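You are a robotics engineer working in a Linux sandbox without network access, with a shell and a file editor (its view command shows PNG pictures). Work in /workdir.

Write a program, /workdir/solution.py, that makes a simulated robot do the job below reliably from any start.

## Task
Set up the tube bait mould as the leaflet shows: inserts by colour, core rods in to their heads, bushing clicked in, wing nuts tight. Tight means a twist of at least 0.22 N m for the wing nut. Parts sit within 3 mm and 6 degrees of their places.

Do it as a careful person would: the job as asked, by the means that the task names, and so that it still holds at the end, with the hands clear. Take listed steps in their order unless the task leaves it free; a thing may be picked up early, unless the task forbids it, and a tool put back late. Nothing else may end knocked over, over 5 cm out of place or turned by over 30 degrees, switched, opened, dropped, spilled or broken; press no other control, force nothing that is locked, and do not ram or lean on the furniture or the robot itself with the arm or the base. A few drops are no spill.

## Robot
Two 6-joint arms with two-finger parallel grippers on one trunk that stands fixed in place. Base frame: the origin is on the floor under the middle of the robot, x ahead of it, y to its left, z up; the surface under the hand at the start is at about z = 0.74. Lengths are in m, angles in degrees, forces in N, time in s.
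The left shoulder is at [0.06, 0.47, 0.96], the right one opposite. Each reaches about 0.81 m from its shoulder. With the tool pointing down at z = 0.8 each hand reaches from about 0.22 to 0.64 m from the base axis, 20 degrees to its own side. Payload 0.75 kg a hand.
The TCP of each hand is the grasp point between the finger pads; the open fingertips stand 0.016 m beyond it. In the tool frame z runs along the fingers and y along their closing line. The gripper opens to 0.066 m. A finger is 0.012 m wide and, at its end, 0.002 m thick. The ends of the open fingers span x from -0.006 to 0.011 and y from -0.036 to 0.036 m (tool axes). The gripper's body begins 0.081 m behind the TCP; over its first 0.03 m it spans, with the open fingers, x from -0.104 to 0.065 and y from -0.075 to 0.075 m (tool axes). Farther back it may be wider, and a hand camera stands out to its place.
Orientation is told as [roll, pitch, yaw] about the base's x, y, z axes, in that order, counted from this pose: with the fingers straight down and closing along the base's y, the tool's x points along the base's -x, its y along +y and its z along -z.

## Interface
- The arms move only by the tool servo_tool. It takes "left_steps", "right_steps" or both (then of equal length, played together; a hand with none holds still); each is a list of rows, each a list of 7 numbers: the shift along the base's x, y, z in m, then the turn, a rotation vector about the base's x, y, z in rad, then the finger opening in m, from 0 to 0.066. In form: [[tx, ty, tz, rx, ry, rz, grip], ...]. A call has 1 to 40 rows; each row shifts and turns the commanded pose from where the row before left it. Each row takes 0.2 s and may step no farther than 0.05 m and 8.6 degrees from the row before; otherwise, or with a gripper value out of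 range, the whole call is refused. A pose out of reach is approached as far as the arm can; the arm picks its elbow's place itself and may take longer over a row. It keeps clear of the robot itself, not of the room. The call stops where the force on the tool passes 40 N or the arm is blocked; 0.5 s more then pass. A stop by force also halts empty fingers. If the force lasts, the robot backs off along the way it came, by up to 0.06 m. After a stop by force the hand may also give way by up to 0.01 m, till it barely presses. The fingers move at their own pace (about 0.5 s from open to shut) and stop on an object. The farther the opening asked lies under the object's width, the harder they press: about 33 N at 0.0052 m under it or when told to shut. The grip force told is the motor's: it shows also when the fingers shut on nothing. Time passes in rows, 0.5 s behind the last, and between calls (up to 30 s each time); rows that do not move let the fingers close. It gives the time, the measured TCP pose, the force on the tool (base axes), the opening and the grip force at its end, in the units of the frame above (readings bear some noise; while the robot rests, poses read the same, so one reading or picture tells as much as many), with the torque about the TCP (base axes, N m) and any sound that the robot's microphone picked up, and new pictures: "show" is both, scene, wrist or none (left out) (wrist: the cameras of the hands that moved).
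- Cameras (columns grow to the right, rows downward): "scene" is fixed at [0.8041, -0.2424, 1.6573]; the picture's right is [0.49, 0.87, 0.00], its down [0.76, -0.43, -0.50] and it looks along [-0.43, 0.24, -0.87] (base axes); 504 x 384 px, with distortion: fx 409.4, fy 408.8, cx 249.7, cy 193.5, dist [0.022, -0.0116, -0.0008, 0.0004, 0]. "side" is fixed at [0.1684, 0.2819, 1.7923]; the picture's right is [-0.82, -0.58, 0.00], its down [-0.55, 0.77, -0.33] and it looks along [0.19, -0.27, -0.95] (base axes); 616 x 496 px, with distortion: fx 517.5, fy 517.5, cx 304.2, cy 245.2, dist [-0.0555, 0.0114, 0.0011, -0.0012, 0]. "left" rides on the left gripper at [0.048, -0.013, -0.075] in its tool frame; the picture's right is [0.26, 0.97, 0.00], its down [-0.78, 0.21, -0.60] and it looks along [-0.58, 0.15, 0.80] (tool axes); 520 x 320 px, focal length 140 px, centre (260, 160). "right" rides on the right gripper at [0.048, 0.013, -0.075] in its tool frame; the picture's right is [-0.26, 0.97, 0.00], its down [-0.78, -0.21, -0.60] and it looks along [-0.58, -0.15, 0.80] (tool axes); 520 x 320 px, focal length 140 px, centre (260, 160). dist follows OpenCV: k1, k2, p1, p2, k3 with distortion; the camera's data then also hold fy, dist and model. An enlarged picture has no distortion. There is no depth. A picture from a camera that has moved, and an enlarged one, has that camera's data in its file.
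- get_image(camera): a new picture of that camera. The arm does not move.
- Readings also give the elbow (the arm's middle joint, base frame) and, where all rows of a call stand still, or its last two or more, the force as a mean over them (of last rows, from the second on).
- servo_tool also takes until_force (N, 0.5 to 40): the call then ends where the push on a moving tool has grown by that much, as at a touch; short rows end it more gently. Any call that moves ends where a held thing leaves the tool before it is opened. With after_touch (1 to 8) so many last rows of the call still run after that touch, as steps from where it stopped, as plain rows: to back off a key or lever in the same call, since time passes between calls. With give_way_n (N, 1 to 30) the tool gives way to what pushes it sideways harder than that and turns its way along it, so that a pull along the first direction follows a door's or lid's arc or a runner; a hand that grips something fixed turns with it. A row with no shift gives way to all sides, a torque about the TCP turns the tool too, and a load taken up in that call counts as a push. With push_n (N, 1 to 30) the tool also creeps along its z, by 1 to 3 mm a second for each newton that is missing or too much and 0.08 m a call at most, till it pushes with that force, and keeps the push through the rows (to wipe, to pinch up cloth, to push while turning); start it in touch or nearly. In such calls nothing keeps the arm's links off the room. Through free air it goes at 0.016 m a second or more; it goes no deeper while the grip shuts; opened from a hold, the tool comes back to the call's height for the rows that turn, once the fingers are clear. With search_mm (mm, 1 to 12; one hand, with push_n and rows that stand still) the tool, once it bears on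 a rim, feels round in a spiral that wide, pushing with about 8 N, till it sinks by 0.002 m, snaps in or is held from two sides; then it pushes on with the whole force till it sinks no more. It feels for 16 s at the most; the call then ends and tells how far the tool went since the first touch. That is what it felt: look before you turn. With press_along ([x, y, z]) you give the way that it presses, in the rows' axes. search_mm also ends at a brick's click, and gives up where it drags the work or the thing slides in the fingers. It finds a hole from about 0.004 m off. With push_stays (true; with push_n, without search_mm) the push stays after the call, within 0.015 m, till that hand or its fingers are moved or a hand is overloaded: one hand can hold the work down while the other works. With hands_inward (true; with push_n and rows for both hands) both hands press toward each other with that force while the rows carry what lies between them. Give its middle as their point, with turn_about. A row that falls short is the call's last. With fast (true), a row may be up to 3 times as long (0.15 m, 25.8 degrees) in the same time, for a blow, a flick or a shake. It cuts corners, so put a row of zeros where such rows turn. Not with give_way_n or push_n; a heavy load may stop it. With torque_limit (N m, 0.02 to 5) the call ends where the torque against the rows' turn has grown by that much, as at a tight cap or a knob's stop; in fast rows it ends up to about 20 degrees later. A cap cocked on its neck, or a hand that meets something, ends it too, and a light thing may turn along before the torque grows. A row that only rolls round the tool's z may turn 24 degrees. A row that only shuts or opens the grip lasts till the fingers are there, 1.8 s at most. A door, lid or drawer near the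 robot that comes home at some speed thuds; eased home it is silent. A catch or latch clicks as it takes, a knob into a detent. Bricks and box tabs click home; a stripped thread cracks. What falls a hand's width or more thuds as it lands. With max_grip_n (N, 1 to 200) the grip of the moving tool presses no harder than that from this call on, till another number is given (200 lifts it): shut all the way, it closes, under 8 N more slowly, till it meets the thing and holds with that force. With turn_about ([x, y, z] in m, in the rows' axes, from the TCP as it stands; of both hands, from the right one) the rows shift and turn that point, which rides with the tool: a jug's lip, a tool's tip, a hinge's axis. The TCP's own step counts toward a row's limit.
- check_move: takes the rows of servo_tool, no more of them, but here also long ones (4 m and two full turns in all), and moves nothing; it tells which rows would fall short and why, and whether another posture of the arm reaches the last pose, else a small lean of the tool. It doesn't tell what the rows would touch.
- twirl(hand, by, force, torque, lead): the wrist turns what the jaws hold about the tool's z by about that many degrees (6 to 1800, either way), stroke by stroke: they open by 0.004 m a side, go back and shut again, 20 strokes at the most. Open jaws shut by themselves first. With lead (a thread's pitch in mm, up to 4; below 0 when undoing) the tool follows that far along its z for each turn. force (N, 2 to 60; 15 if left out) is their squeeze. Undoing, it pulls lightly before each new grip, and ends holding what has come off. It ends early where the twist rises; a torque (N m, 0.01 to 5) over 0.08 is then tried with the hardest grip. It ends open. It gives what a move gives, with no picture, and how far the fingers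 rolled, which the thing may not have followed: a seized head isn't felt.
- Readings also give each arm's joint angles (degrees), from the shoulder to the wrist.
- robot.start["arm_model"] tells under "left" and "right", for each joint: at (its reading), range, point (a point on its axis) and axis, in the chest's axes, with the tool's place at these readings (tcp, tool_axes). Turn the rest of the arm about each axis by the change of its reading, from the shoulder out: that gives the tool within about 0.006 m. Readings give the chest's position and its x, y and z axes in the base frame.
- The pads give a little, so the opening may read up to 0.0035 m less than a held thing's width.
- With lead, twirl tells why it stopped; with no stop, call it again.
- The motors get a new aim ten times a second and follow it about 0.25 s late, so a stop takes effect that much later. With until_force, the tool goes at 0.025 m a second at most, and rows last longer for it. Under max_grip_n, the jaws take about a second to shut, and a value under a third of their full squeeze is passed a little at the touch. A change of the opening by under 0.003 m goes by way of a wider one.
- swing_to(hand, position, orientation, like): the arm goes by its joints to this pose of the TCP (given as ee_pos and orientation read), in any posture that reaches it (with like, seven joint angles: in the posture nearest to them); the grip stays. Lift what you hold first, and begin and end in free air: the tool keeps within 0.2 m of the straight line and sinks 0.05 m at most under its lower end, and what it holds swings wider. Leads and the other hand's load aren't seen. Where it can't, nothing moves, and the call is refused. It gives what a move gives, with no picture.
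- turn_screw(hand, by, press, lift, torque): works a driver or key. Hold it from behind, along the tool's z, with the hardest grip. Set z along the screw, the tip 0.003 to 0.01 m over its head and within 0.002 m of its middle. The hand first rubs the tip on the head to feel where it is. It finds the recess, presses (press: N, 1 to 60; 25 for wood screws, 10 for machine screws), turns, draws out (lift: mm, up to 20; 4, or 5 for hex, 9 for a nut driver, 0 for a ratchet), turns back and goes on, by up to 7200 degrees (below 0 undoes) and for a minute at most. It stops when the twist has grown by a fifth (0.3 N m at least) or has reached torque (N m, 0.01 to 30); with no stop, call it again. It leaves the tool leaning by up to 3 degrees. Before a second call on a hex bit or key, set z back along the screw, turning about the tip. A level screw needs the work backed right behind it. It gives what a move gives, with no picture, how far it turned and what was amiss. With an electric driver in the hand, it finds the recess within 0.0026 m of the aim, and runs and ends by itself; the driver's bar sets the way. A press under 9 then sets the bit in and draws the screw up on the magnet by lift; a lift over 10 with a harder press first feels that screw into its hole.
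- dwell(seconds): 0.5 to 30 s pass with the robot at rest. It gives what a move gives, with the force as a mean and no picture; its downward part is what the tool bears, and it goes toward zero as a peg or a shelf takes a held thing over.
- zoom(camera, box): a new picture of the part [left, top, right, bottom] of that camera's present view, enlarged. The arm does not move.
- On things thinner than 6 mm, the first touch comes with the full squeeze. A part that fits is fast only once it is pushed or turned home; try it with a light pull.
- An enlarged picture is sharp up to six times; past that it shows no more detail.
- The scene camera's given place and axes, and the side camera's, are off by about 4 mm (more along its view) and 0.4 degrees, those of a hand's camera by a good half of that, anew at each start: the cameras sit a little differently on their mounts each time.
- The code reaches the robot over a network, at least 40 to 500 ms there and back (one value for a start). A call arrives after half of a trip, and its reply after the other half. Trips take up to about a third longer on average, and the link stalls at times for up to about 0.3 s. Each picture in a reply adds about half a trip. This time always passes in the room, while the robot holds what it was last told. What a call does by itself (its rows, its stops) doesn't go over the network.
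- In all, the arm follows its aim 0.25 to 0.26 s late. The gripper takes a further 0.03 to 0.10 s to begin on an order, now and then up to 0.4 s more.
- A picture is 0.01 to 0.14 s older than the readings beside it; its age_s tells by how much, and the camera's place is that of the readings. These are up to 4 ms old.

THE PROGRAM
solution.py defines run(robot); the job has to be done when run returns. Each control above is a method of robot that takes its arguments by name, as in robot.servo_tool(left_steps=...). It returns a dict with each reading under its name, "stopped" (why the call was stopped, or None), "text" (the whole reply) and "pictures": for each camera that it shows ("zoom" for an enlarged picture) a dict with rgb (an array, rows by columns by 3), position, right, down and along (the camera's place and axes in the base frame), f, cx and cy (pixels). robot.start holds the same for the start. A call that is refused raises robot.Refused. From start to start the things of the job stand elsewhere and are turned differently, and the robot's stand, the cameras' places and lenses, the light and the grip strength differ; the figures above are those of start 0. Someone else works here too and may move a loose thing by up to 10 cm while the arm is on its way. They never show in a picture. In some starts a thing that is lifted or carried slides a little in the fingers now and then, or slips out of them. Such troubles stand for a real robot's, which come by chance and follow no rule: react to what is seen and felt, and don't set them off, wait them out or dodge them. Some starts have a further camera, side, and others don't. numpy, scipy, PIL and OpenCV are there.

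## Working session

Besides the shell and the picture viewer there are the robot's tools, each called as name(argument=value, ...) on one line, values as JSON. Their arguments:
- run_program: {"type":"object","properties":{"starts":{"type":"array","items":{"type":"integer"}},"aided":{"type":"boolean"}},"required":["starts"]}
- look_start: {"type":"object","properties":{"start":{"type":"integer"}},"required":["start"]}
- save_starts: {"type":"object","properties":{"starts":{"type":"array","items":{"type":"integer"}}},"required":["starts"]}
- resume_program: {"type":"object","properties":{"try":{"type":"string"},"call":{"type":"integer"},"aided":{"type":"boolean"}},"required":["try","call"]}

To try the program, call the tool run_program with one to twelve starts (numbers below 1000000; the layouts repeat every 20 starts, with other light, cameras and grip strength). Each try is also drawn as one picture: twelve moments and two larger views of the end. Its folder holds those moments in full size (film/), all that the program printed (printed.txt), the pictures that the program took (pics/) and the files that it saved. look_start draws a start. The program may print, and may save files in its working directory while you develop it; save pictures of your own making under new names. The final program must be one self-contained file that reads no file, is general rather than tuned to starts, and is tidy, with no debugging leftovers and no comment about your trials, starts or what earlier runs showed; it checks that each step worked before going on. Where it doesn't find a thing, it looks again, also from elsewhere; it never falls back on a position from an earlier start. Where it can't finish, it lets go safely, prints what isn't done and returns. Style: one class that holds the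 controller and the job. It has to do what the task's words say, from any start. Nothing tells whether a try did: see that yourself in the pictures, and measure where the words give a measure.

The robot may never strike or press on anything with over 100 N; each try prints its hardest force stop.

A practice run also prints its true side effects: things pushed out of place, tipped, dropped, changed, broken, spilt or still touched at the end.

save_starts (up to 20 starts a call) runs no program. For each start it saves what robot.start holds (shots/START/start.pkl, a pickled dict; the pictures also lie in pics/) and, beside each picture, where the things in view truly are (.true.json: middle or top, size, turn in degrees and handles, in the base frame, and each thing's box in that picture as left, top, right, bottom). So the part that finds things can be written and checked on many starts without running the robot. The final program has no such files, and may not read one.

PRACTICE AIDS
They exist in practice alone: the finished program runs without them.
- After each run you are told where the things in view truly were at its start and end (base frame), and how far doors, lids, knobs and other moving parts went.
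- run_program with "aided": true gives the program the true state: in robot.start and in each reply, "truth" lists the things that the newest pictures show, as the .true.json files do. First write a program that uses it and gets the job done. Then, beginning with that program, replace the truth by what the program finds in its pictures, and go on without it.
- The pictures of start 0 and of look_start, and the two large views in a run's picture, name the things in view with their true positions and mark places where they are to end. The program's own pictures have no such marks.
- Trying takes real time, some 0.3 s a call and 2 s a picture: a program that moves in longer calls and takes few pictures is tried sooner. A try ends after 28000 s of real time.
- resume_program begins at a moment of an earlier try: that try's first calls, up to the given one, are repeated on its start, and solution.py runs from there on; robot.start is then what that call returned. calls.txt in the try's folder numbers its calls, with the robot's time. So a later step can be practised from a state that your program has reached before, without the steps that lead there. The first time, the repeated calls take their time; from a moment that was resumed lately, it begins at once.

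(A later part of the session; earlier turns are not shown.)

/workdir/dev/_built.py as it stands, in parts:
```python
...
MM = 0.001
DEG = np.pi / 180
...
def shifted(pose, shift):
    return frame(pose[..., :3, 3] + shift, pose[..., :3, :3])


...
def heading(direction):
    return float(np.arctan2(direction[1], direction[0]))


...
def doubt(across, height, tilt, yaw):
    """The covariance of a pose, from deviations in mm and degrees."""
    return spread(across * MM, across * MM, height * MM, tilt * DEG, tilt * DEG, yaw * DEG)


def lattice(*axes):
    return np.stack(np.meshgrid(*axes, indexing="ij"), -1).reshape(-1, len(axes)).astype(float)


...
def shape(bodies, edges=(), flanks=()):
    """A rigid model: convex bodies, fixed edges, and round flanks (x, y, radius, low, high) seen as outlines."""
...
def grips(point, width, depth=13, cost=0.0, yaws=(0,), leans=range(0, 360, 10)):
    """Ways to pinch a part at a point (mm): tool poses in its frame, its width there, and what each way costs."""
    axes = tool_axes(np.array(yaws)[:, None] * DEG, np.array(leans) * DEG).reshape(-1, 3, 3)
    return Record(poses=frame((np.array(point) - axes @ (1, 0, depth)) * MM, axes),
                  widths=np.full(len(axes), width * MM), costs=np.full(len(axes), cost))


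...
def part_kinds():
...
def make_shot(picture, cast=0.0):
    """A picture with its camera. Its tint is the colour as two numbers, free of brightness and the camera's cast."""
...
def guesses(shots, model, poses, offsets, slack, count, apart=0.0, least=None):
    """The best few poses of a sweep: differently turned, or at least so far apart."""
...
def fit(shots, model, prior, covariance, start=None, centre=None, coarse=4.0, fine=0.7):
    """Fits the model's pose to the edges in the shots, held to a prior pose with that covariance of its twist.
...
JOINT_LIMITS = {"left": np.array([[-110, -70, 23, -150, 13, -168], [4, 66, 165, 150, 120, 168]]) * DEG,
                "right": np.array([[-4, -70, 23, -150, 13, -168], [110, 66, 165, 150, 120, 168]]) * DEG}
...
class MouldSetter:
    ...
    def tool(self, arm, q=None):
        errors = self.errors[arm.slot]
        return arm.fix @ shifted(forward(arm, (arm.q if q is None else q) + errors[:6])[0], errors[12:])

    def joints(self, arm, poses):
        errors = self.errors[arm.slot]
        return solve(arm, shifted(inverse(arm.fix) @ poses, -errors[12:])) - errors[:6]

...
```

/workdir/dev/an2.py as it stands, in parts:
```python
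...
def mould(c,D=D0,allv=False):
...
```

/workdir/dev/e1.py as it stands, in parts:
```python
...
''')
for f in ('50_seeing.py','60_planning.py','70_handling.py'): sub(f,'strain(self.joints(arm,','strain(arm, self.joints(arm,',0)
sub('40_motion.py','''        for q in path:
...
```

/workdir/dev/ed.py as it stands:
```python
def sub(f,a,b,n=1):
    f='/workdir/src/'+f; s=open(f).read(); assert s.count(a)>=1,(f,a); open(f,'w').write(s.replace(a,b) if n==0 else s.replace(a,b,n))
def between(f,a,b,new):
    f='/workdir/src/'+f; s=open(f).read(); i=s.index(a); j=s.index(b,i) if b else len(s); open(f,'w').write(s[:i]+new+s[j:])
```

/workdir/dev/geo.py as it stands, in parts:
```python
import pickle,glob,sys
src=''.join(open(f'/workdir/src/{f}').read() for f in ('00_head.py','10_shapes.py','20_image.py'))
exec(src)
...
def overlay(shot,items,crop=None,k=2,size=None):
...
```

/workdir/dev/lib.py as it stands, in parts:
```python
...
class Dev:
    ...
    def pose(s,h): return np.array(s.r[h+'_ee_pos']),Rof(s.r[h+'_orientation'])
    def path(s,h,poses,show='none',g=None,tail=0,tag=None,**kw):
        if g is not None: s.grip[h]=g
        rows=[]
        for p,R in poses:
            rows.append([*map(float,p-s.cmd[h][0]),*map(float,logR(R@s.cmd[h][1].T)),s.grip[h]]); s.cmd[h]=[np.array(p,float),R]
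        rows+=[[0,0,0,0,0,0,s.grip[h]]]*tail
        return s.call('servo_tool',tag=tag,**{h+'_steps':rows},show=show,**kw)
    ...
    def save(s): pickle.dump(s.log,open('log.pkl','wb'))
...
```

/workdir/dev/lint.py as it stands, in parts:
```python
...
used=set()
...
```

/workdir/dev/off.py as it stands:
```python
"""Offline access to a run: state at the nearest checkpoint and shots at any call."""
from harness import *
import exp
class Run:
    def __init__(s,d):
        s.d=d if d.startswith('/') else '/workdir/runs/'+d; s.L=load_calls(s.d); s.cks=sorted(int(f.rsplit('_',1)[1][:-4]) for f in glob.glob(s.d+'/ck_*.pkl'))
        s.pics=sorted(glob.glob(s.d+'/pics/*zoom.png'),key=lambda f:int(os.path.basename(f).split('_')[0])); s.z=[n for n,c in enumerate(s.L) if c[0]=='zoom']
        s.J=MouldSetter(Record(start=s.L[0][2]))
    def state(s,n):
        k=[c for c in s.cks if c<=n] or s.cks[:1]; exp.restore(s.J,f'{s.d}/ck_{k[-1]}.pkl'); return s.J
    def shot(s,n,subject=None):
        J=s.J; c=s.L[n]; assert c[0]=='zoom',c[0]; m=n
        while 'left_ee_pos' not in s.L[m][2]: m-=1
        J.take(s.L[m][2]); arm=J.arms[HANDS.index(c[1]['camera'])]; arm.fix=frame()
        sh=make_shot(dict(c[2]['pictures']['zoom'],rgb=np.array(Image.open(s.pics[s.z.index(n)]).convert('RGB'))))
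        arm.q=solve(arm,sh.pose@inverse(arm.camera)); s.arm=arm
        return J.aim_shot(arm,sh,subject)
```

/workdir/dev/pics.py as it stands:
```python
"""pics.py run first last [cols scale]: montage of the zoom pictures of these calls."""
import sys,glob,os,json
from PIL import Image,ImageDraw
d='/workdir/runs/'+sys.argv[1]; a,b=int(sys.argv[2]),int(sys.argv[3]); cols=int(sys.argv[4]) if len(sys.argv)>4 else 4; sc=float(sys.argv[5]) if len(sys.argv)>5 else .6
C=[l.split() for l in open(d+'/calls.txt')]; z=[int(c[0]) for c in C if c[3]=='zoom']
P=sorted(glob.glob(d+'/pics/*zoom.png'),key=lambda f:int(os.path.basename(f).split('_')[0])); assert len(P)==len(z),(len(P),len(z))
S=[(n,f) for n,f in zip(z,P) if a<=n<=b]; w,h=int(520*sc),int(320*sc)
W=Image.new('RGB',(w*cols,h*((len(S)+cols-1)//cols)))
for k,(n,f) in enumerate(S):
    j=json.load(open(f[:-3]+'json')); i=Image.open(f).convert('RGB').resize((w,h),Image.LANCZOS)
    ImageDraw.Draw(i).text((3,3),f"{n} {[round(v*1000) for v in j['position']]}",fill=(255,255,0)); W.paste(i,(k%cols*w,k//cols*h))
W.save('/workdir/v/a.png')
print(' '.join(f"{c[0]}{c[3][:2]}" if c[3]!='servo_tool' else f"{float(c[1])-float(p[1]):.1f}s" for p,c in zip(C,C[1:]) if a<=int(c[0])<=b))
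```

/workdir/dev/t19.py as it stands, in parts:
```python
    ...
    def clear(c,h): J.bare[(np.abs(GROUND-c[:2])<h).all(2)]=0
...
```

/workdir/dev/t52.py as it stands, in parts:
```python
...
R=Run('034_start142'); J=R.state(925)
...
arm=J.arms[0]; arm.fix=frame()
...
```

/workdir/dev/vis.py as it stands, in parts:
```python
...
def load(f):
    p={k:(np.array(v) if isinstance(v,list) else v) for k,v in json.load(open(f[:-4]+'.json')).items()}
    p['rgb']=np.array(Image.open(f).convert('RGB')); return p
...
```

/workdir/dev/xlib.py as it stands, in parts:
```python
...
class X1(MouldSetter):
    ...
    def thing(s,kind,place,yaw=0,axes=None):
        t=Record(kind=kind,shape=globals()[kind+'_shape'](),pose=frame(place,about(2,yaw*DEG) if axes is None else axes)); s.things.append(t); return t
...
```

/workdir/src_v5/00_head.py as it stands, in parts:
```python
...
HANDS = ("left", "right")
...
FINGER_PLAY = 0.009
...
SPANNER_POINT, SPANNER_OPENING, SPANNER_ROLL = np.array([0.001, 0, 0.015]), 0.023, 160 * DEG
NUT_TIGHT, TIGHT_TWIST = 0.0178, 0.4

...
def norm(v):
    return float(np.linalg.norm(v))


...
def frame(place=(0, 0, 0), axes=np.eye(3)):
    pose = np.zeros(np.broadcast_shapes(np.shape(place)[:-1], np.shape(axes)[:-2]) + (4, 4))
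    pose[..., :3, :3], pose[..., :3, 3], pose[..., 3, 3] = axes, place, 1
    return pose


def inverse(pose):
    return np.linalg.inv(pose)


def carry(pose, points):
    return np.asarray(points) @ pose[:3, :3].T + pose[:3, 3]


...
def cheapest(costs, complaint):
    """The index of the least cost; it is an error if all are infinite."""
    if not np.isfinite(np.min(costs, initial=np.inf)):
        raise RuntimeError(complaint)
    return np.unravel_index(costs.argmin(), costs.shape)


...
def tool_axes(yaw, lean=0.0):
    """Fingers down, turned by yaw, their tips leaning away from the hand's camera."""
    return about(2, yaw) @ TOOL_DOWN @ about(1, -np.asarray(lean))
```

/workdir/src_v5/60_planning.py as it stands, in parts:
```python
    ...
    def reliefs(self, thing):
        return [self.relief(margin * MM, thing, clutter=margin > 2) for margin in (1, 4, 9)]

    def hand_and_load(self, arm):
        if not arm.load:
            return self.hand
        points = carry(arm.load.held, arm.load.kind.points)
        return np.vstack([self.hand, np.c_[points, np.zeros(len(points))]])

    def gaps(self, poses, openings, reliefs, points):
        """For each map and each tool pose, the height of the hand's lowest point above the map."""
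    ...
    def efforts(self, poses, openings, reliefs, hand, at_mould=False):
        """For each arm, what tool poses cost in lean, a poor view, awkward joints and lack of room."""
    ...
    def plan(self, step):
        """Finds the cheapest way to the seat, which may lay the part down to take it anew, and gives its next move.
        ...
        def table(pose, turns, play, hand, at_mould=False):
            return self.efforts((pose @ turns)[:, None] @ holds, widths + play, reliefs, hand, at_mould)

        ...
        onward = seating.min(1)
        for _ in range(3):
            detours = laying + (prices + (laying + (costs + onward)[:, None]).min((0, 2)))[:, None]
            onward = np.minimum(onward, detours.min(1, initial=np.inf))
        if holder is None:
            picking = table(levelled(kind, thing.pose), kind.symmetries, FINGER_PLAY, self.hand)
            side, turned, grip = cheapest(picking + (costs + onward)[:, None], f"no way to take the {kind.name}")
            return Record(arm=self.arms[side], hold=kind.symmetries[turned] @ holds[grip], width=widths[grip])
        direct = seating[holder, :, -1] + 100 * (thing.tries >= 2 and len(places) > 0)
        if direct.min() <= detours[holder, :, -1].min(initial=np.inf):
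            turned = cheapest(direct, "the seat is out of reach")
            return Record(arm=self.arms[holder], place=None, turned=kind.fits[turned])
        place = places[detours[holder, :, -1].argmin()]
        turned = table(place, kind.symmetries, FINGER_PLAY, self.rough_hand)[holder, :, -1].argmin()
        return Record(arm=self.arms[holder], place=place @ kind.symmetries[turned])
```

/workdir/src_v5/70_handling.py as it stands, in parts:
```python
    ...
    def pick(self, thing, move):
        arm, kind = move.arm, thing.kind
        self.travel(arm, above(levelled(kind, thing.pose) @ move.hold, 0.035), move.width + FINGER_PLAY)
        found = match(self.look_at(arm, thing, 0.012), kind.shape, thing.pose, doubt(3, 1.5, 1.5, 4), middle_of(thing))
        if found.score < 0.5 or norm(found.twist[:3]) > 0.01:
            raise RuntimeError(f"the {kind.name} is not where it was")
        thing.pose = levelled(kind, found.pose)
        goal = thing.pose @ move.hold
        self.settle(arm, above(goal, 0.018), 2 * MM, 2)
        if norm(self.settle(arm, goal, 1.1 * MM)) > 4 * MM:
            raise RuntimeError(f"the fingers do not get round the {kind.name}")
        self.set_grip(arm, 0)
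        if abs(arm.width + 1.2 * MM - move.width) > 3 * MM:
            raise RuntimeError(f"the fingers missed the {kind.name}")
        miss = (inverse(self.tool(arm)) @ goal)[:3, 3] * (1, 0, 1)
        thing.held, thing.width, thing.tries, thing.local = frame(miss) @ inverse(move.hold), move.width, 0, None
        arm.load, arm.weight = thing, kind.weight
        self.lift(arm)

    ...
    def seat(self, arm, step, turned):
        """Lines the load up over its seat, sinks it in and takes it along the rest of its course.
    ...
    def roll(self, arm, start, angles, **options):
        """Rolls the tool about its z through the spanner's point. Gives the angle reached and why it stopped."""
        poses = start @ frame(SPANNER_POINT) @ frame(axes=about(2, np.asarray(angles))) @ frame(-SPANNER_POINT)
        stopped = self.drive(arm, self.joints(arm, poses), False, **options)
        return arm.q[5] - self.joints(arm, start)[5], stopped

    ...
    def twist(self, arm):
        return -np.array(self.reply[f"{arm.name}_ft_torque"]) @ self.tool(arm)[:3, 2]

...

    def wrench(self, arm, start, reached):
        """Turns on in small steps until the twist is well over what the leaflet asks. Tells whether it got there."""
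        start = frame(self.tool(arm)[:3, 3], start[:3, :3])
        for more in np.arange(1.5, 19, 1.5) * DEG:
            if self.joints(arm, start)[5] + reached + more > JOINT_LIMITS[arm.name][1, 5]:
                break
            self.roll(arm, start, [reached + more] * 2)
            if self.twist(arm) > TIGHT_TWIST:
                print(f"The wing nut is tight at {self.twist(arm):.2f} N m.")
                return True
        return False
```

View /workdir/v/a.png

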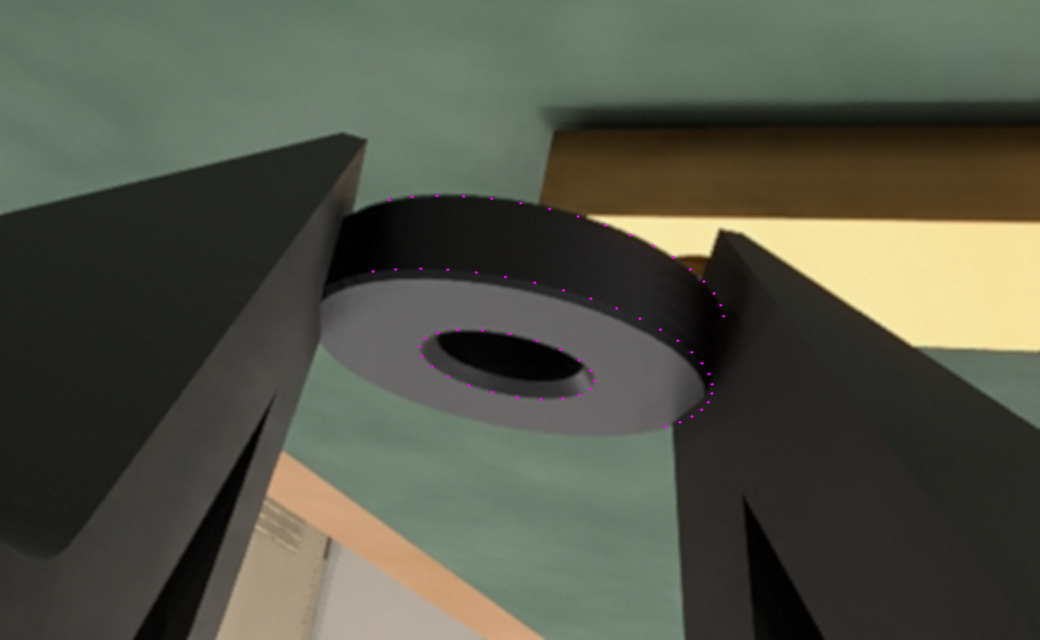

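```bash
cd /workdir; for r in 037_start163 037_start175 037_start170; do echo == $r; grep -v "stopped: None | stops so far" runs/$r/log.txt | awk '/DONE 15/{f=1} f' | grep -E "roll|wings|mould|PRINT" | sed -E 's/^\[[0-9]+\] +//; s/roll ([-0-9]+) ([-0-9]+) q6 [-0-9]+ tq /r\1\/\2:/' | tr '\n' ' ' | cut -c1-4200; echo; done
```

```text
== 037_start163
wings 105 [ -0.3 -84.5  24.8] 0.8 r309/309:0.03  wings 18 [ -0.3 -84.3  24.1] 0.75 r224/223:0.15  mould left 5.3 0.85 136 [482.4 101.5 777.2] -1.37 wings 26 [ -0.1 -84.4  23.5] 0.78 r232/231:0.08  wings 18 [ -0.3 -84.2  23. ] 0.77 r224/223:0.08  wings 19 [ -0.1 -84.1  22.4] 0.74 r225/225:0.02  wings 16 [ -0.1 -84.2  21.7] 0.75 r222/221:0.11  wings 21 [ -0.  -84.1  21.2] 0.74 r227/226:0.05  wings 19 [ -0.  -84.2  20.6] 0.74 r225/224:0.02  wings 16 [ -0.2 -84.2  19.9] 0.73 r222/221:0.13  wings 20 [ -0.2 -84.1  19.4] 0.75 r111/111:0.03  r225/225:0.13  wings 17 [ -0.2 -84.2  18.8] 0.74 r112/111:0.04  r223/219:0.16 stopped in row 37 (left hand): the torqu r221/220:0.26  r222/222:0.18  r224/223:0.16  r225/224:0.3  r227/226:0.26  r228/227:0.18  r230/229:0.21  mould left 6.1 0.86 132 [480.  102.1 777.2] -3.02 wings 38 [ -0.2 -84.2  18. ] 0.8 r82/45:0.12 stopped in row 18 (left hand): the torqu r46/45:0.16  r48/46:0.31  r49/47:0.36  r51/49:0.39  r52/50:0.45  PRINT The wing nut is tight at 0.45 N m. wings 132 [-0.3 85.4 24.7] 0.78 r144/143:0.06  wings 34 [-0.3 85.5 24.5] 0.74 r225/225:0.04  wings 35 [-0.2 85.5 23.9] 0.73 r227/226:0.07  wings 31 [-0.2 85.5 23.5] 0.76 r222/221:0.03  wings 36 [-0.2 85.5 23. ] 0.75 r227/226:0.05  wings 36 [-0.2 85.5 22.4] 0.75 r228/227:0.01  wings 35 [-0.5 85.6 22. ] 0.74 r227/226:0.05  wings 34 [-0.2 85.5 21.1] 0.73 r226/225:0.1  wings 35 [-0.1 85.5 20.4] 0.74 r227/226:0.03  wings 33 [-0.3 85.4 19.8] 0.73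 r114/113:0.04  r225/224:0.07  wings 36 [-0.1 85.6 19.3] 0.76 r114/113:0.02  r228/227:0.02  wings 36 [-0.2 85.7 18.8] 0.74 r113/113:0.03  r227/192:0.02 stopped in row 28 (left hand): the torqu r193/192:0.08  r195/193:0.16  r196/194:0.25  r198/195:0.31  r199/196:0.3  r201/198:0.33  r202/199:0.41  PRINT The wing nut is tight at 0.41 N m. PRINT The mould is set up. 

== 037_start175
wings 83 [ -0.3 -85.7  24.8] 0.74 r200/200:0.01  wings 111 [ -0.3 -85.1  24.2] 0.7 r227/227:0.09  wings 111 [ -0.2 -85.1  23.6] 0.72 r227/227:0.03  wings 111 [ -0.2 -85.1  22.9] 0.7 r227/227:0.09  wings 111 [ -0.3 -85.2  22.1] 0.71 r227/227:0.07  wings 107 [ -0.2 -85.2  21.7] 0.7 r223/223:0.02  wings 110 [ -0.3 -85.2  20.8] 0.7 r226/226:0.09  wings 111 [ -0.2 -85.2  20.3] 0.73 r228/227:0.07  wings 110 [ -0.2 -85.2  19.6] 0.72 r112/112:-0.01  r226/227:0.02  wings 111 [ -0.2 -85.2  19. ] 0.71 r113/113:0.02  r227/227:0.08  wings 111 [ -0.1 -85.2  18.4] 0.71 r113/113:-0.03  r227/227:0.06  wings 110 [ -0.2 -85.1  17.8] 0.72 r113/113:0.04  r227/139:0.04 stopped in row 10 (right hand): the torq r141/139:0.23  r142/140:0.3  r144/142:0.33  r145/143:0.39  r147/144:0.37  r148/145:0.38  r150/147:0.46  PRINT The wing nut is tight at 0.46 N m. mould left 2.6 0.81 145 [434.9  -1.2 777. ] -0.83 wings 139 [-0.3 84.4 24.9] 0.78 r161/161:0.05  wings 24 [-0.1 84.6 24.5] 0.76 r226/226:0.05  wings 23 [ 0.  84.6 24. ] 0.78 r225/224:0.06  wings 22 [ 0.1 84.6 23.5] 0.78 r224/224:0.05  wings 21 [ 0.1 84.6 23. ] 0.79 r223/223:0.09  wings 25 [ 0.1 84.6 22.2] 0.74 r226/226:0.03  wings 24 [ 0.  84.6 21.5] 0.74 r226/225:0.05  wings 25 [ 0.  84.6 20.9] 0.72 r226/226:0.04  wings 25 [ 0.  84.6 20.4] 0.74 r226/226:0.07  wings 23 [ 0.  84.6 19.8] 0.77 r225/225:0.05  wings 24 [ 0.1 84.5 19.2] 0.73 r112/112:0.02  r226/226:0.08  wings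 25 [ 0.1 84.6 18.6] 0.77 r113/113:0.04  r227/175:0.01 stopped in row 23 (left hand): the torqu r177/176:0.09  r178/177:0.22  r180/178:0.29  r181/179:0.35  r183/181:0.35  r184/182:0.38  r186/183:0.45  PRINT The wing nut is tight at 0.45 N m. PRINT The mould is set up. 

== 037_start170
wings 102 [ -0.6 -85.7  25.2] 0.73 r219/219:-0.0  wings 109 [ -0.5 -85.1  24.2] 0.7 r226/227:0.01  wings 108 [ -0.5 -85.2  23.5] 0.7 r225/225:0.08  wings 109 [ -0.5 -85.2  22.7] 0.71 r226/226:0.07  wings 110 [ -0.5 -85.2  22.3] 0.7 r228/227:0.03  wings 110 [ -0.5 -85.2  21.6] 0.71 r227/227:0.05  wings 109 [ -0.5 -85.2  21. ] 0.7 r226/226:0.02  wings 109 [ -0.5 -85.2  20.3] 0.72 r226/226:0.09  wings 108 [ -0.5 -85.2  19.6] 0.72 r111/111:0.1  r225/225:0.06  wings 109 [ -0.6 -85.2  19. ] 0.71 r113/112:0.04  r227/227:-0.01  wings 109 [ -0.3 -85.3  18.3] 0.71 r112/112:0.05  r226/226:0.1  wings 110 [ -0.5 -85.1  17.9] 0.7 r114/113:0.12  r228/136:0.09 stopped in row 9 (right hand): the torqu r137/136:0.24  r139/137:0.35  r140/138:0.4  PRINT The wing nut is tight at 0.40 N m. wings 156 [-0.4 84.6 24.6] 0.75 r182/182:0.06  wings 22 [-0.5 84.5 24.5] 0.75 r227/227:0.01  wings 21 [-0.5 84.6 24.2] 0.77 r226/226:0.04  wings 20 [-0.4 84.7 23.8] 0.77 r225/225:0.09  wings 22 [-0.3 84.7 23.2] 0.77 r228/227:0.04  wings 22 [-0.5 84.6 22.5] 0.73 r227/227:0.0  wings 22 [-0.4 84.6 21.8] 0.76 r228/227:0.05  wings 22 [-0.3 84.6 21.3] 0.77 r228/228:0.01  wings 22 [-0.4 84.7 20.7] 0.76 r228/227:0.06  wings 22 [-0.3 84.7 20.1] 0.77 r228/227:0.04  wings 20 [-0.2 84.6 19.5] 0.78 r111/111:0.01  r225/225:0.02  wings 18 [-0.3 84.7 18.9] 0.75 r112/113:0.02  r223/161:0.02 stopped in row 18 (left hand): the torqu r162/162:0.01  r164/164:-0.0  r165/165:0.02  r167/167:-0.01  r168/168:0.06  r170/170:0.03  r171/171:0.01  r173/172:0.09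  r174/174:-0.01  r176/175:0.08  r177/177:0.08  r179/178:0.1  wings 65 [-0.5 84.8 18.1] 0.77 r90/82:1.4  r83/82:0.37  r85/82:0.48  PRINT The wing nut is tight at 0.48 N m. PRINT The mould is set up. 
```

```bash
cd /workdir; cat dev/ed.py; cat dev/build.py
```

```text
def sub(f,a,b,n=1):
    f='/workdir/src/'+f; s=open(f).read(); assert s.count(a)>=1,(f,a); open(f,'w').write(s.replace(a,b) if n==0 else s.replace(a,b,n))
def between(f,a,b,new):
    f='/workdir/src/'+f; s=open(f).read(); i=s.index(a); j=s.index(b,i) if b else len(s); open(f,'w').write(s[:i]+new+s[j:])
import glob,re
s=''.join(open(f).read() for f in sorted(glob.glob('/workdir/src/*.py')))
s=re.sub(r'\n{4,}','\n\n\n',s); s=re.sub(r'\n+(# -{20})',r'\n\n\n\1',s); s=re.sub(r'\n+(    # -{20})',r'\n\n\1',s)
open('/workdir/solution.py','w').write(s)
```

```bash
cd /workdir; cat > dev/t53.py <<'E'
import glob,re,numpy as np
free=[]
for f in sorted(glob.glob('/workdir/runs/03[2-7]*/log.txt')):
    seq=[];prev=None;out=[];fr=[]
    for l in open(f):
        m=re.search(r'roll (-?\d+) (-?\d+) q6 (-?\d+) tq (-?[\d.]+)',l)
        if m:
            a,r,q,t=int(m[1]),int(m[2]),int(m[3]),float(m[4])
            if prev is not None and abs(a-prev)<=5: seq.append(t)
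            elif abs(a-r)<2: fr.append(t)
            prev=r
        elif 'wings' in l or 'tight at' in l:
            if seq and max(seq)>.15: out.append(' '.join(f'{100*t:.0f}' for t in seq)+('' if 'tight' in l else ' ..')+f' (b{100*np.median(fr[-10:]):.0f})')
            seq=[];prev=None
    if out: print(f.split('/')[-2][4:],' | '.join(out))
E
python dev/t53.py
```

```text
start121 20 27 36 51 .. (b6)
start124 4 1 5 -2 7 14 16 23 33 36 36 42 .. (b4)
start126 -5 20 31 46 .. (b2)
start129 8 15 23 22 29 46 .. (b0)
start131 2 21 31 43 .. (b4)
start135 22 31 39 51 .. (b6)
start136 9 20 26 41 .. (b6)
start142 6 3 31 34 43 .. (b8)
start145 -4 15 4 3 13 7 12 9 16 15 15 19 .. (b6) | 8 9 12 10 6 17 13 13 6 11 15 14 .. (b6) | 4 30 34 50 .. (b6)
start147 7 11 25 33 46 .. (b2)
start149 23 45 .. (b8)
start158 7 19 41 .. (b2)
start159 16 29 38 56 .. (b6)
start160 32 49 (b4) | 20 34 42 (b5)
start163 26 18 16 30 26 18 21 .. (b6) | 16 31 36 39 45 (b6) | 8 16 25 31 30 33 41 (b4)
start167 9 21 23 28 29 33 43 (b2) | 0 0 8 11 15 25 34 40 45 (b2)
start170 24 35 40 (b6) | 37 48 (b3)
start172 23 31 31 42 (b6) | 28 42 (b6)
start173 26 30 51 (b4) | 11 30 39 40 49 (b6)
start174 25 31 35 43 (b6) | 15 25 41 (b6)
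start175 23 30 33 39 37 38 46 (b3) | 9 22 29 35 35 38 45 (b5)
```

```bash
cd /workdir; awk '$2>730 && $2<735' runs/038_start182/calls.txt | head -2; awk '$2>1130 && $2<1140' runs/038_start182/calls.txt | head -2; python dev/pics.py 038_start182 500 680 8 0.36 | cut -c1-200
```

```text
469 730.5 s servo_tool
470 732.1 s servo_tool
750 1131.2 s servo_tool
751 1131.2 s zoom
0.9s 501zo 502zo 1.5s 0.7s 505zo 506zo 1.2s 0.8s 0.7s 0.8s 1.2s 1.1s 5.6s 5.6s 5.6s 1.3s 1.8s 2.0s 519zo 520zo 5.2s 522zo 523zo 4.6s 525zo 1.5s 1.4s 0.7s 1.4s 1.1s 1.6s 532zo 3.8s 534zo 535zo 1.9s 0.8
```

View /workdir/v/a.png

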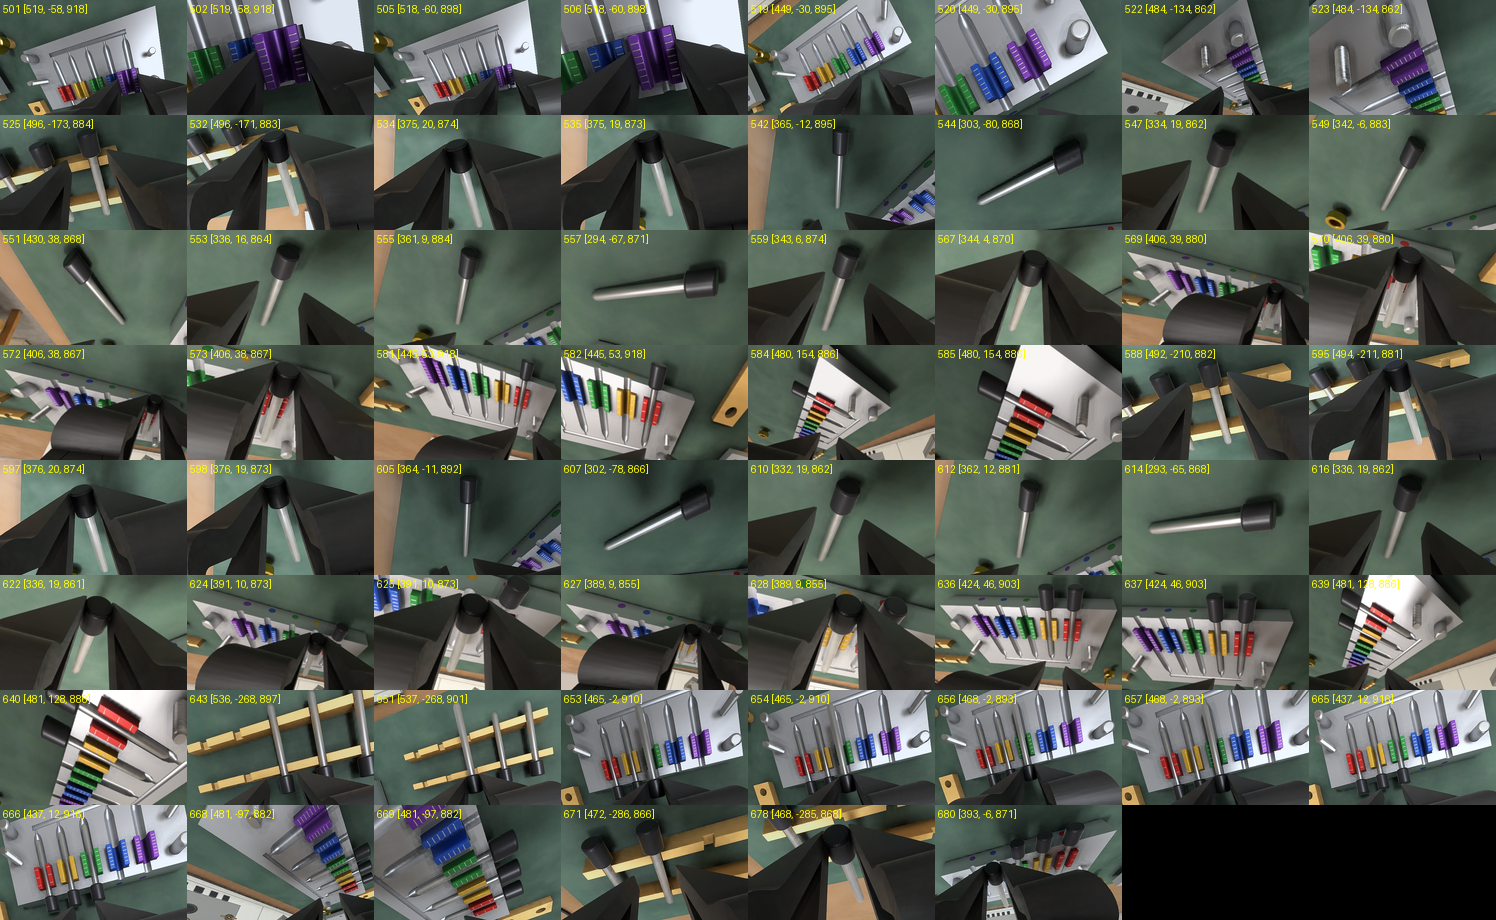

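```bash
cd /workdir/dev; cat > raw.py <<'E'
"""Shots of a self-contained run by call number."""
from off import *
def raw_shot(run,n):
    d='/workdir/runs/'+run
    C=[l.split() for l in open(d+'/calls.txt')]; z=[int(c[0]) for c in C if c[3]=='zoom']
    P=sorted(glob.glob(d+'/pics/*zoom.png'),key=lambda f:int(os.path.basename(f).split('_')[0]))
    f=P[z.index(n)]; return make_shot(dict(json.load(open(f[:-3]+'json')),rgb=np.array(Image.open(f).convert('RGB'))))
def on_plane(sh,uv,z):
    r=sh.pose[:3,:3]@np.r_[(np.array(uv)-sh.centre)/sh.f,1]; o=sh.pose[:3,3]; return o+r*(z-o[2])/r[2]
E
cat > t54.py <<'E'
from raw import *
K=part_kinds()['core rod']; ims=[]
for n in (542,544,547,549,551,553,555,557,559,610,616):
    sh=raw_shot('038_start182',n); c=on_plane(sh,sh.size/2,.757); st=np.arange(-12,13)*2*MM
    F=[]
    for dz in (-.016,-.008,0,.008,.016):
        c=on_plane(sh,sh.size/2,.757+dz)
        for p in guesses([sh],K.shape,shifted(K.rests[0],np.r_[c[:2],.751+dz]),lattice(st,st,[0]),2*MM,2):
            f=fit([sh],K.shape,p,doubt(5,5,4,6),coarse=12); F.append(f)
    f=max(F,key=lambda f:f.score); print(n,round(f.score,2),f.count,mm(f.pose[:3,3]),round(heading(f.pose[:3,2])/DEG,1),round(np.arcsin(f.pose[2,2])/DEG,1))
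    if n in(547,553,559,610): ims.append(overlay(sh,[(K.shape,f.pose)],k=1,dot=8))
Image.fromarray(np.vstack([np.hstack(ims[:2]),np.hstack(ims[2:])])).save('/workdir/v/a.png')
E
python t54.py
```

```text
542 0.63 141 [400.4 -35.6 759.2] -59.3 -1.2
544 0.76 137 [393.3 -27.8 759.5] -59.8 -0.7
547 0.52 152 [390.8 -49.1 759.9] -57.6 -4.2
549 0.48 152 [393.1 -52.4 758.3] -55.3 -5.7
551 0.69 152 [384.8 -59.  736.5] -57.0 1.7
553 0.47 152 [391.5 -49.4 759.1] -57.1 -4.7
555 0.58 154 [391.7 -50.2 759. ] -58.1 -5.3
557 0.76 138 [389.5 -52.7 760.8] -61.3 -2.2
559 0.51 152 [392.  -50.1 757.1] -57.9 -1.0
610 0.48 133 [395.9 -56.  754.6] -53.4 -30.2
616 0.55 153 [390.6 -49.3 758.3] -59.6 -4.9
```

View /workdir/v/a.png

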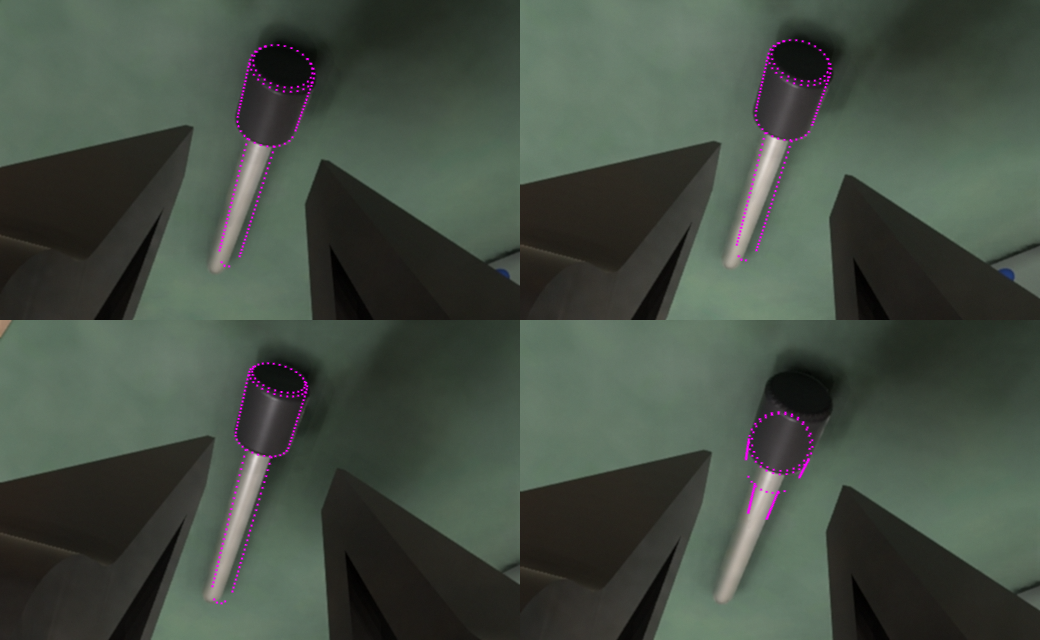

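```bash
cd /workdir/dev; cat > e60.py <<'E'
from ed import *
sub('70_handling.py','if found.score < 0.5 or norm(found.twist[:3]) > 0.01:','if found.score < (0.4 if self.mishaps else 0.5) or norm(found.twist[:3]) > 0.01:')
between('60_planning.py','        direct = seating[holder, :, -1] + 100',None,'''        arm, direct, detours = self.arms[holder], seating[holder, :, -1], detours[holder, :, -1]
        if not len(places) or thing.tries < 2 and direct.min() < detours.min():
            return Record(arm=arm, place=None, turned=kind.fits[cheapest(direct, "the seat is out of reach")])
        if np.isinf(detours.min()):
            return Record(arm=arm, place=self.makeshift(arm, carry(places[0], kind.shape.middle), reliefs))
        place = places[detours.argmin()]
        turned = table(place, kind.symmetries, FINGER_PLAY, self.rough_hand)[holder, :, -1].argmin()
        return Record(arm=arm, place=place @ kind.symmetries[turned])

    def makeshift(self, arm, spot, reliefs):
        """For a load that cannot be set on a resting side: its pose when it is as low over a spot as the hand lets it."""
        axes = tool_axes(*lattice(range(0, 360, 30), range(-40, 41, 10)).T * DEG)
        poses = frame(spot - axes @ carry(arm.load.held, arm.load.kind.shape.middle), axes)
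        rises = -self.gaps(poses, arm.width, reliefs[:1], self.hand_and_load(arm))[0]
        poses = shifted(poses, np.outer(rises, Z))
        costs = self.efforts(poses, arm.width + FINGER_PLAY, reliefs, self.hand)[HANDS.index(arm.name)] + 300 * rises
        return poses[cheapest(costs, f"no way to lay the {arm.load.kind.name} down")] @ arm.load.held

''')
between('70_handling.py','    def wrench(self, arm, start, reached):',None,'''    def wrench(self, arm, start, reached):
        """Turns on in small steps until the twist is well over what the leaflet asks. Tells whether it got there.

        The mean of several readings needs less margin than a single one.
        """
        start, twists = frame(self.tool(arm)[:3, 3], start[:3, :3]), []
        for more in np.arange(1.5, 19, 1.5) * DEG:
            if self.joints(arm, start)[5] + reached + more > JOINT_LIMITS[arm.name][1, 5]:
                break
            self.roll(arm, start, [reached + more] * 2)
            twists.append(self.twist(arm))
            if twists[-1] > TIGHT_TWIST + 0.18 or sum(twists[-4:]) / 4 > TIGHT_TWIST + 0.12:
                print(f"The wing nut is tight at {max(twists):.2f} N m.")
                return True
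        return False

''')
sub('00_head.py','NUT_TIGHT, TIGHT_TWIST = 0.0178, 0.4','NUT_TIGHT, TIGHT_TWIST = 0.0178, 0.22')
E
python e60.py; python -c "import core"; python lint.py | grep -v "unused local"
cat >> t52.py <<'E'
J.efforts=eff
def show(m,t):
    T=(m.place if m.place is not None else J.mould.pose@step.seat@m.turned)@inverse(t.held)
    return ('seat' if m.place is None else 'lay h%.0f'%((carry(m.place,t.kind.shape.middle)[2]-J.mat_level)/MM))+' lean %.0f'%(np.arccos(-T[2,2])/DEG)
print(show(m,t))
mk=J.makeshift; used=[]
J.makeshift=lambda *a:(used.append(1),mk(*a))[1]
for name,ck in(('washer',925),('wing nut',956),('bushing',873),('core rod',556),('insert',340),('guide pin',278)):
    J=R.state(ck); arm=J.arms[0]; step=[s for s in J.steps if s.kind.name==name and not s.done][0]; t=step.thing; arm.load=t; t.tries=0; t.width=t.kind.grips.widths[0]; arm.width=t.width-MM; out=[]
    for k in range(0,36,3):
        t.held=frame((0,0,-.004))@inverse(t.kind.grips.poses[k*(2 if name=='guide pin' else 1)]); used.clear()
        try: m=J.plan(step); out.append(('*' if used else '')+show(m,t))
        except RuntimeError as e: out.append(str(e))
    print(name,out); arm.load=None
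E
time python t52.py | tail -8
```

```text
unused globals {'run'}
missing attrs set() unused {'__init__', 'run'}
long lines [1482] 1911
  min inf lean 39.0 gap -8.4
  min inf lean 39.0 gap -8.4
  min inf lean 39.0 gap -8.4
  min 5.4 lean 40.0 gap 0.0
ok False
lay h9 lean 0
washer ['*lay h7 lean 0', 'seat lean 30', 'seat lean 60', '*lay h12 lean 10', '*lay h10 lean 10', 'seat lean 30', '*lay h7 lean 0', 'seat lean 30', 'seat lean 60', '*lay h12 lean 10', '*lay h10 lean 10', 'seat lean 30']
wing nut ['*lay h14 lean 10', '*lay h15 lean 20', '*lay h15 lean 10', '*lay h19 lean 20', '*lay h16 lean 40', '*lay h11 lean 30', '*lay h11 lean 0', '*lay h11 lean 30', '*lay h18 lean 30', '*lay h17 lean 30', '*lay h15 lean 10', '*lay h15 lean 20']Traceback (most recent call last):
  File "/workdir/dev/t52.py", line 38, in <module>
    J=R.state(ck); arm=J.arms[0]; step=[s for s in J.steps if s.kind.name==name and not s.done][0]; t=step.thing; arm.load=t; t.tries=0; t.width=t.kind.grips.widths[0]; arm.width=t.width-MM; out=[]
                                       ~~~~~~~~~~~~~~~~~~~~~~~~~~~~~~~~~~~~~~~~~~~~~~~~~~~~~~~~^^^
IndexError: list index out of range

real	0m11.718s
user	0m14.652s
sys	0m0.522s
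```

```bash
cd /workdir/dev; python - <<'E'
from ed import *
sub('60_planning.py','"""For a load that cannot be set on a resting side: its pose when it is as low over a spot as the hand lets it."""','"""For a load that cannot be set on a resting side: its lowest pose over a spot that the hand allows."""')
E
sed -i "s/('bushing',873)/('bushing',802)/" t52.py; time python t52.py | tail -4; python lint.py | grep -v "unused local"
```

```text
bushing ['lay h12 lean 0', 'lay h12 lean 30', 'seat lean 60', 'lay h12 lean 0', 'lay h12 lean 30', 'lay h12 lean 60', '*lay h16 lean 10', '*lay h17 lean 10', 'lay h12 lean 30', 'lay h12 lean 0', 'lay h12 lean 30', 'lay h12 lean 30']
core rod ['*lay h38 lean 40', '*lay h22 lean 40', '*lay h10 lean 40', 'seat lean 0', '*lay h10 lean 20', 'seat lean 60', '*lay h34 lean 40', '*lay h16 lean 40', 'lay h6 lean 27', 'lay h6 lean 3', '*lay h10 lean 40', '*lay h22 lean 40']
insert ['lay h8 lean 0', 'lay h8 lean 30', 'lay h8 lean 60', 'lay h13 lean 0', 'lay h13 lean 30', 'lay h13 lean 60', '*lay h12 lean 10', '*lay h14 lean 10', 'lay h13 lean 30', 'lay h13 lean 0', 'lay h13 lean 30', 'lay h8 lean 30']
guide pin ['lay h15 lean 0', 'lay h15 lean 30', 'seat lean 60', '*lay h10 lean 20', '*lay h13 lean 10', '*lay h16 lean 10', '*lay h18 lean 10', '*lay h16 lean 10', '*lay h11 lean 20', '*lay h10 lean 20', '*lay h10 lean 10', 'lay h15 lean 30']
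unused globals {'run'}
missing attrs set() unused {'run', '__init__'}
long lines [] 1911
real	0m34.302s
user	0m38.247s
sys	0m0.781s
```

```bash
cd /workdir; python dev/build.py; python -c "import ast;ast.parse(open('solution.py').read())"; cp solution.py dev/solution_039.py; rm -rf src_v6; cp -r src src_v6; diff dev/solution_038.py solution.py | head -80
```

```text
25c25
< NUT_TIGHT, TIGHT_TWIST = 0.0178, 0.4
---
> NUT_TIGHT, TIGHT_TWIST = 0.0178, 0.22
1472,1476c1472,1477
<         direct = seating[holder, :, -1] + 100 * (thing.tries >= 2 and len(places) > 0)
<         if direct.min() <= detours[holder, :, -1].min(initial=np.inf):
<             turned = cheapest(direct, "the seat is out of reach")
<             return Record(arm=self.arms[holder], place=None, turned=kind.fits[turned])
<         place = places[detours[holder, :, -1].argmin()]
---
>         arm, direct, detours = self.arms[holder], seating[holder, :, -1], detours[holder, :, -1]
>         if not len(places) or thing.tries < 2 and direct.min() < detours.min():
>             return Record(arm=arm, place=None, turned=kind.fits[cheapest(direct, "the seat is out of reach")])
>         if np.isinf(detours.min()):
>             return Record(arm=arm, place=self.makeshift(arm, carry(places[0], kind.shape.middle), reliefs))
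>         place = places[detours.argmin()]
1478c1479,1488
<         return Record(arm=self.arms[holder], place=place @ kind.symmetries[turned])
---
>         return Record(arm=arm, place=place @ kind.symmetries[turned])
> 
>     def makeshift(self, arm, spot, reliefs):
>         """For a load that cannot be set on a resting side: its lowest pose over a spot that the hand allows."""
>         axes = tool_axes(*lattice(range(0, 360, 30), range(-40, 41, 10)).T * DEG)
>         poses = frame(spot - axes @ carry(arm.load.held, arm.load.kind.shape.middle), axes)
>         rises = -self.gaps(poses, arm.width, reliefs[:1], self.hand_and_load(arm))[0]
>         poses = shifted(poses, np.outer(rises, Z))
>         costs = self.efforts(poses, arm.width + FINGER_PLAY, reliefs, self.hand)[HANDS.index(arm.name)] + 300 * rises
>         return poses[cheapest(costs, f"no way to lay the {arm.load.kind.name} down")] @ arm.load.held
1486c1496
<         if found.score < 0.5 or norm(found.twist[:3]) > 0.01:
---
>         if found.score < (0.4 if self.mishaps else 0.5) or norm(found.twist[:3]) > 0.01:
1741,1742c1751,1755
<         """Turns on in small steps until the twist is well over what the leaflet asks. Tells whether it got there."""
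<         start = frame(self.tool(arm)[:3, 3], start[:3, :3])
---
>         """Turns on in small steps until the twist is well over what the leaflet asks. Tells whether it got there.
> 
>         The mean of several readings needs less margin than a single one.
>         """
>         start, twists = frame(self.tool(arm)[:3, 3], start[:3, :3]), []
1747,1748c1760,1762
<             if self.twist(arm) > TIGHT_TWIST:
<                 print(f"The wing nut is tight at {self.twist(arm):.2f} N m.")
---
>             twists.append(self.twist(arm))
>             if twists[-1] > TIGHT_TWIST + 0.18 or sum(twists[-4:]) / 4 > TIGHT_TWIST + 0.12:
>                 print(f"The wing nut is tight at {max(twists):.2f} N m.")
```

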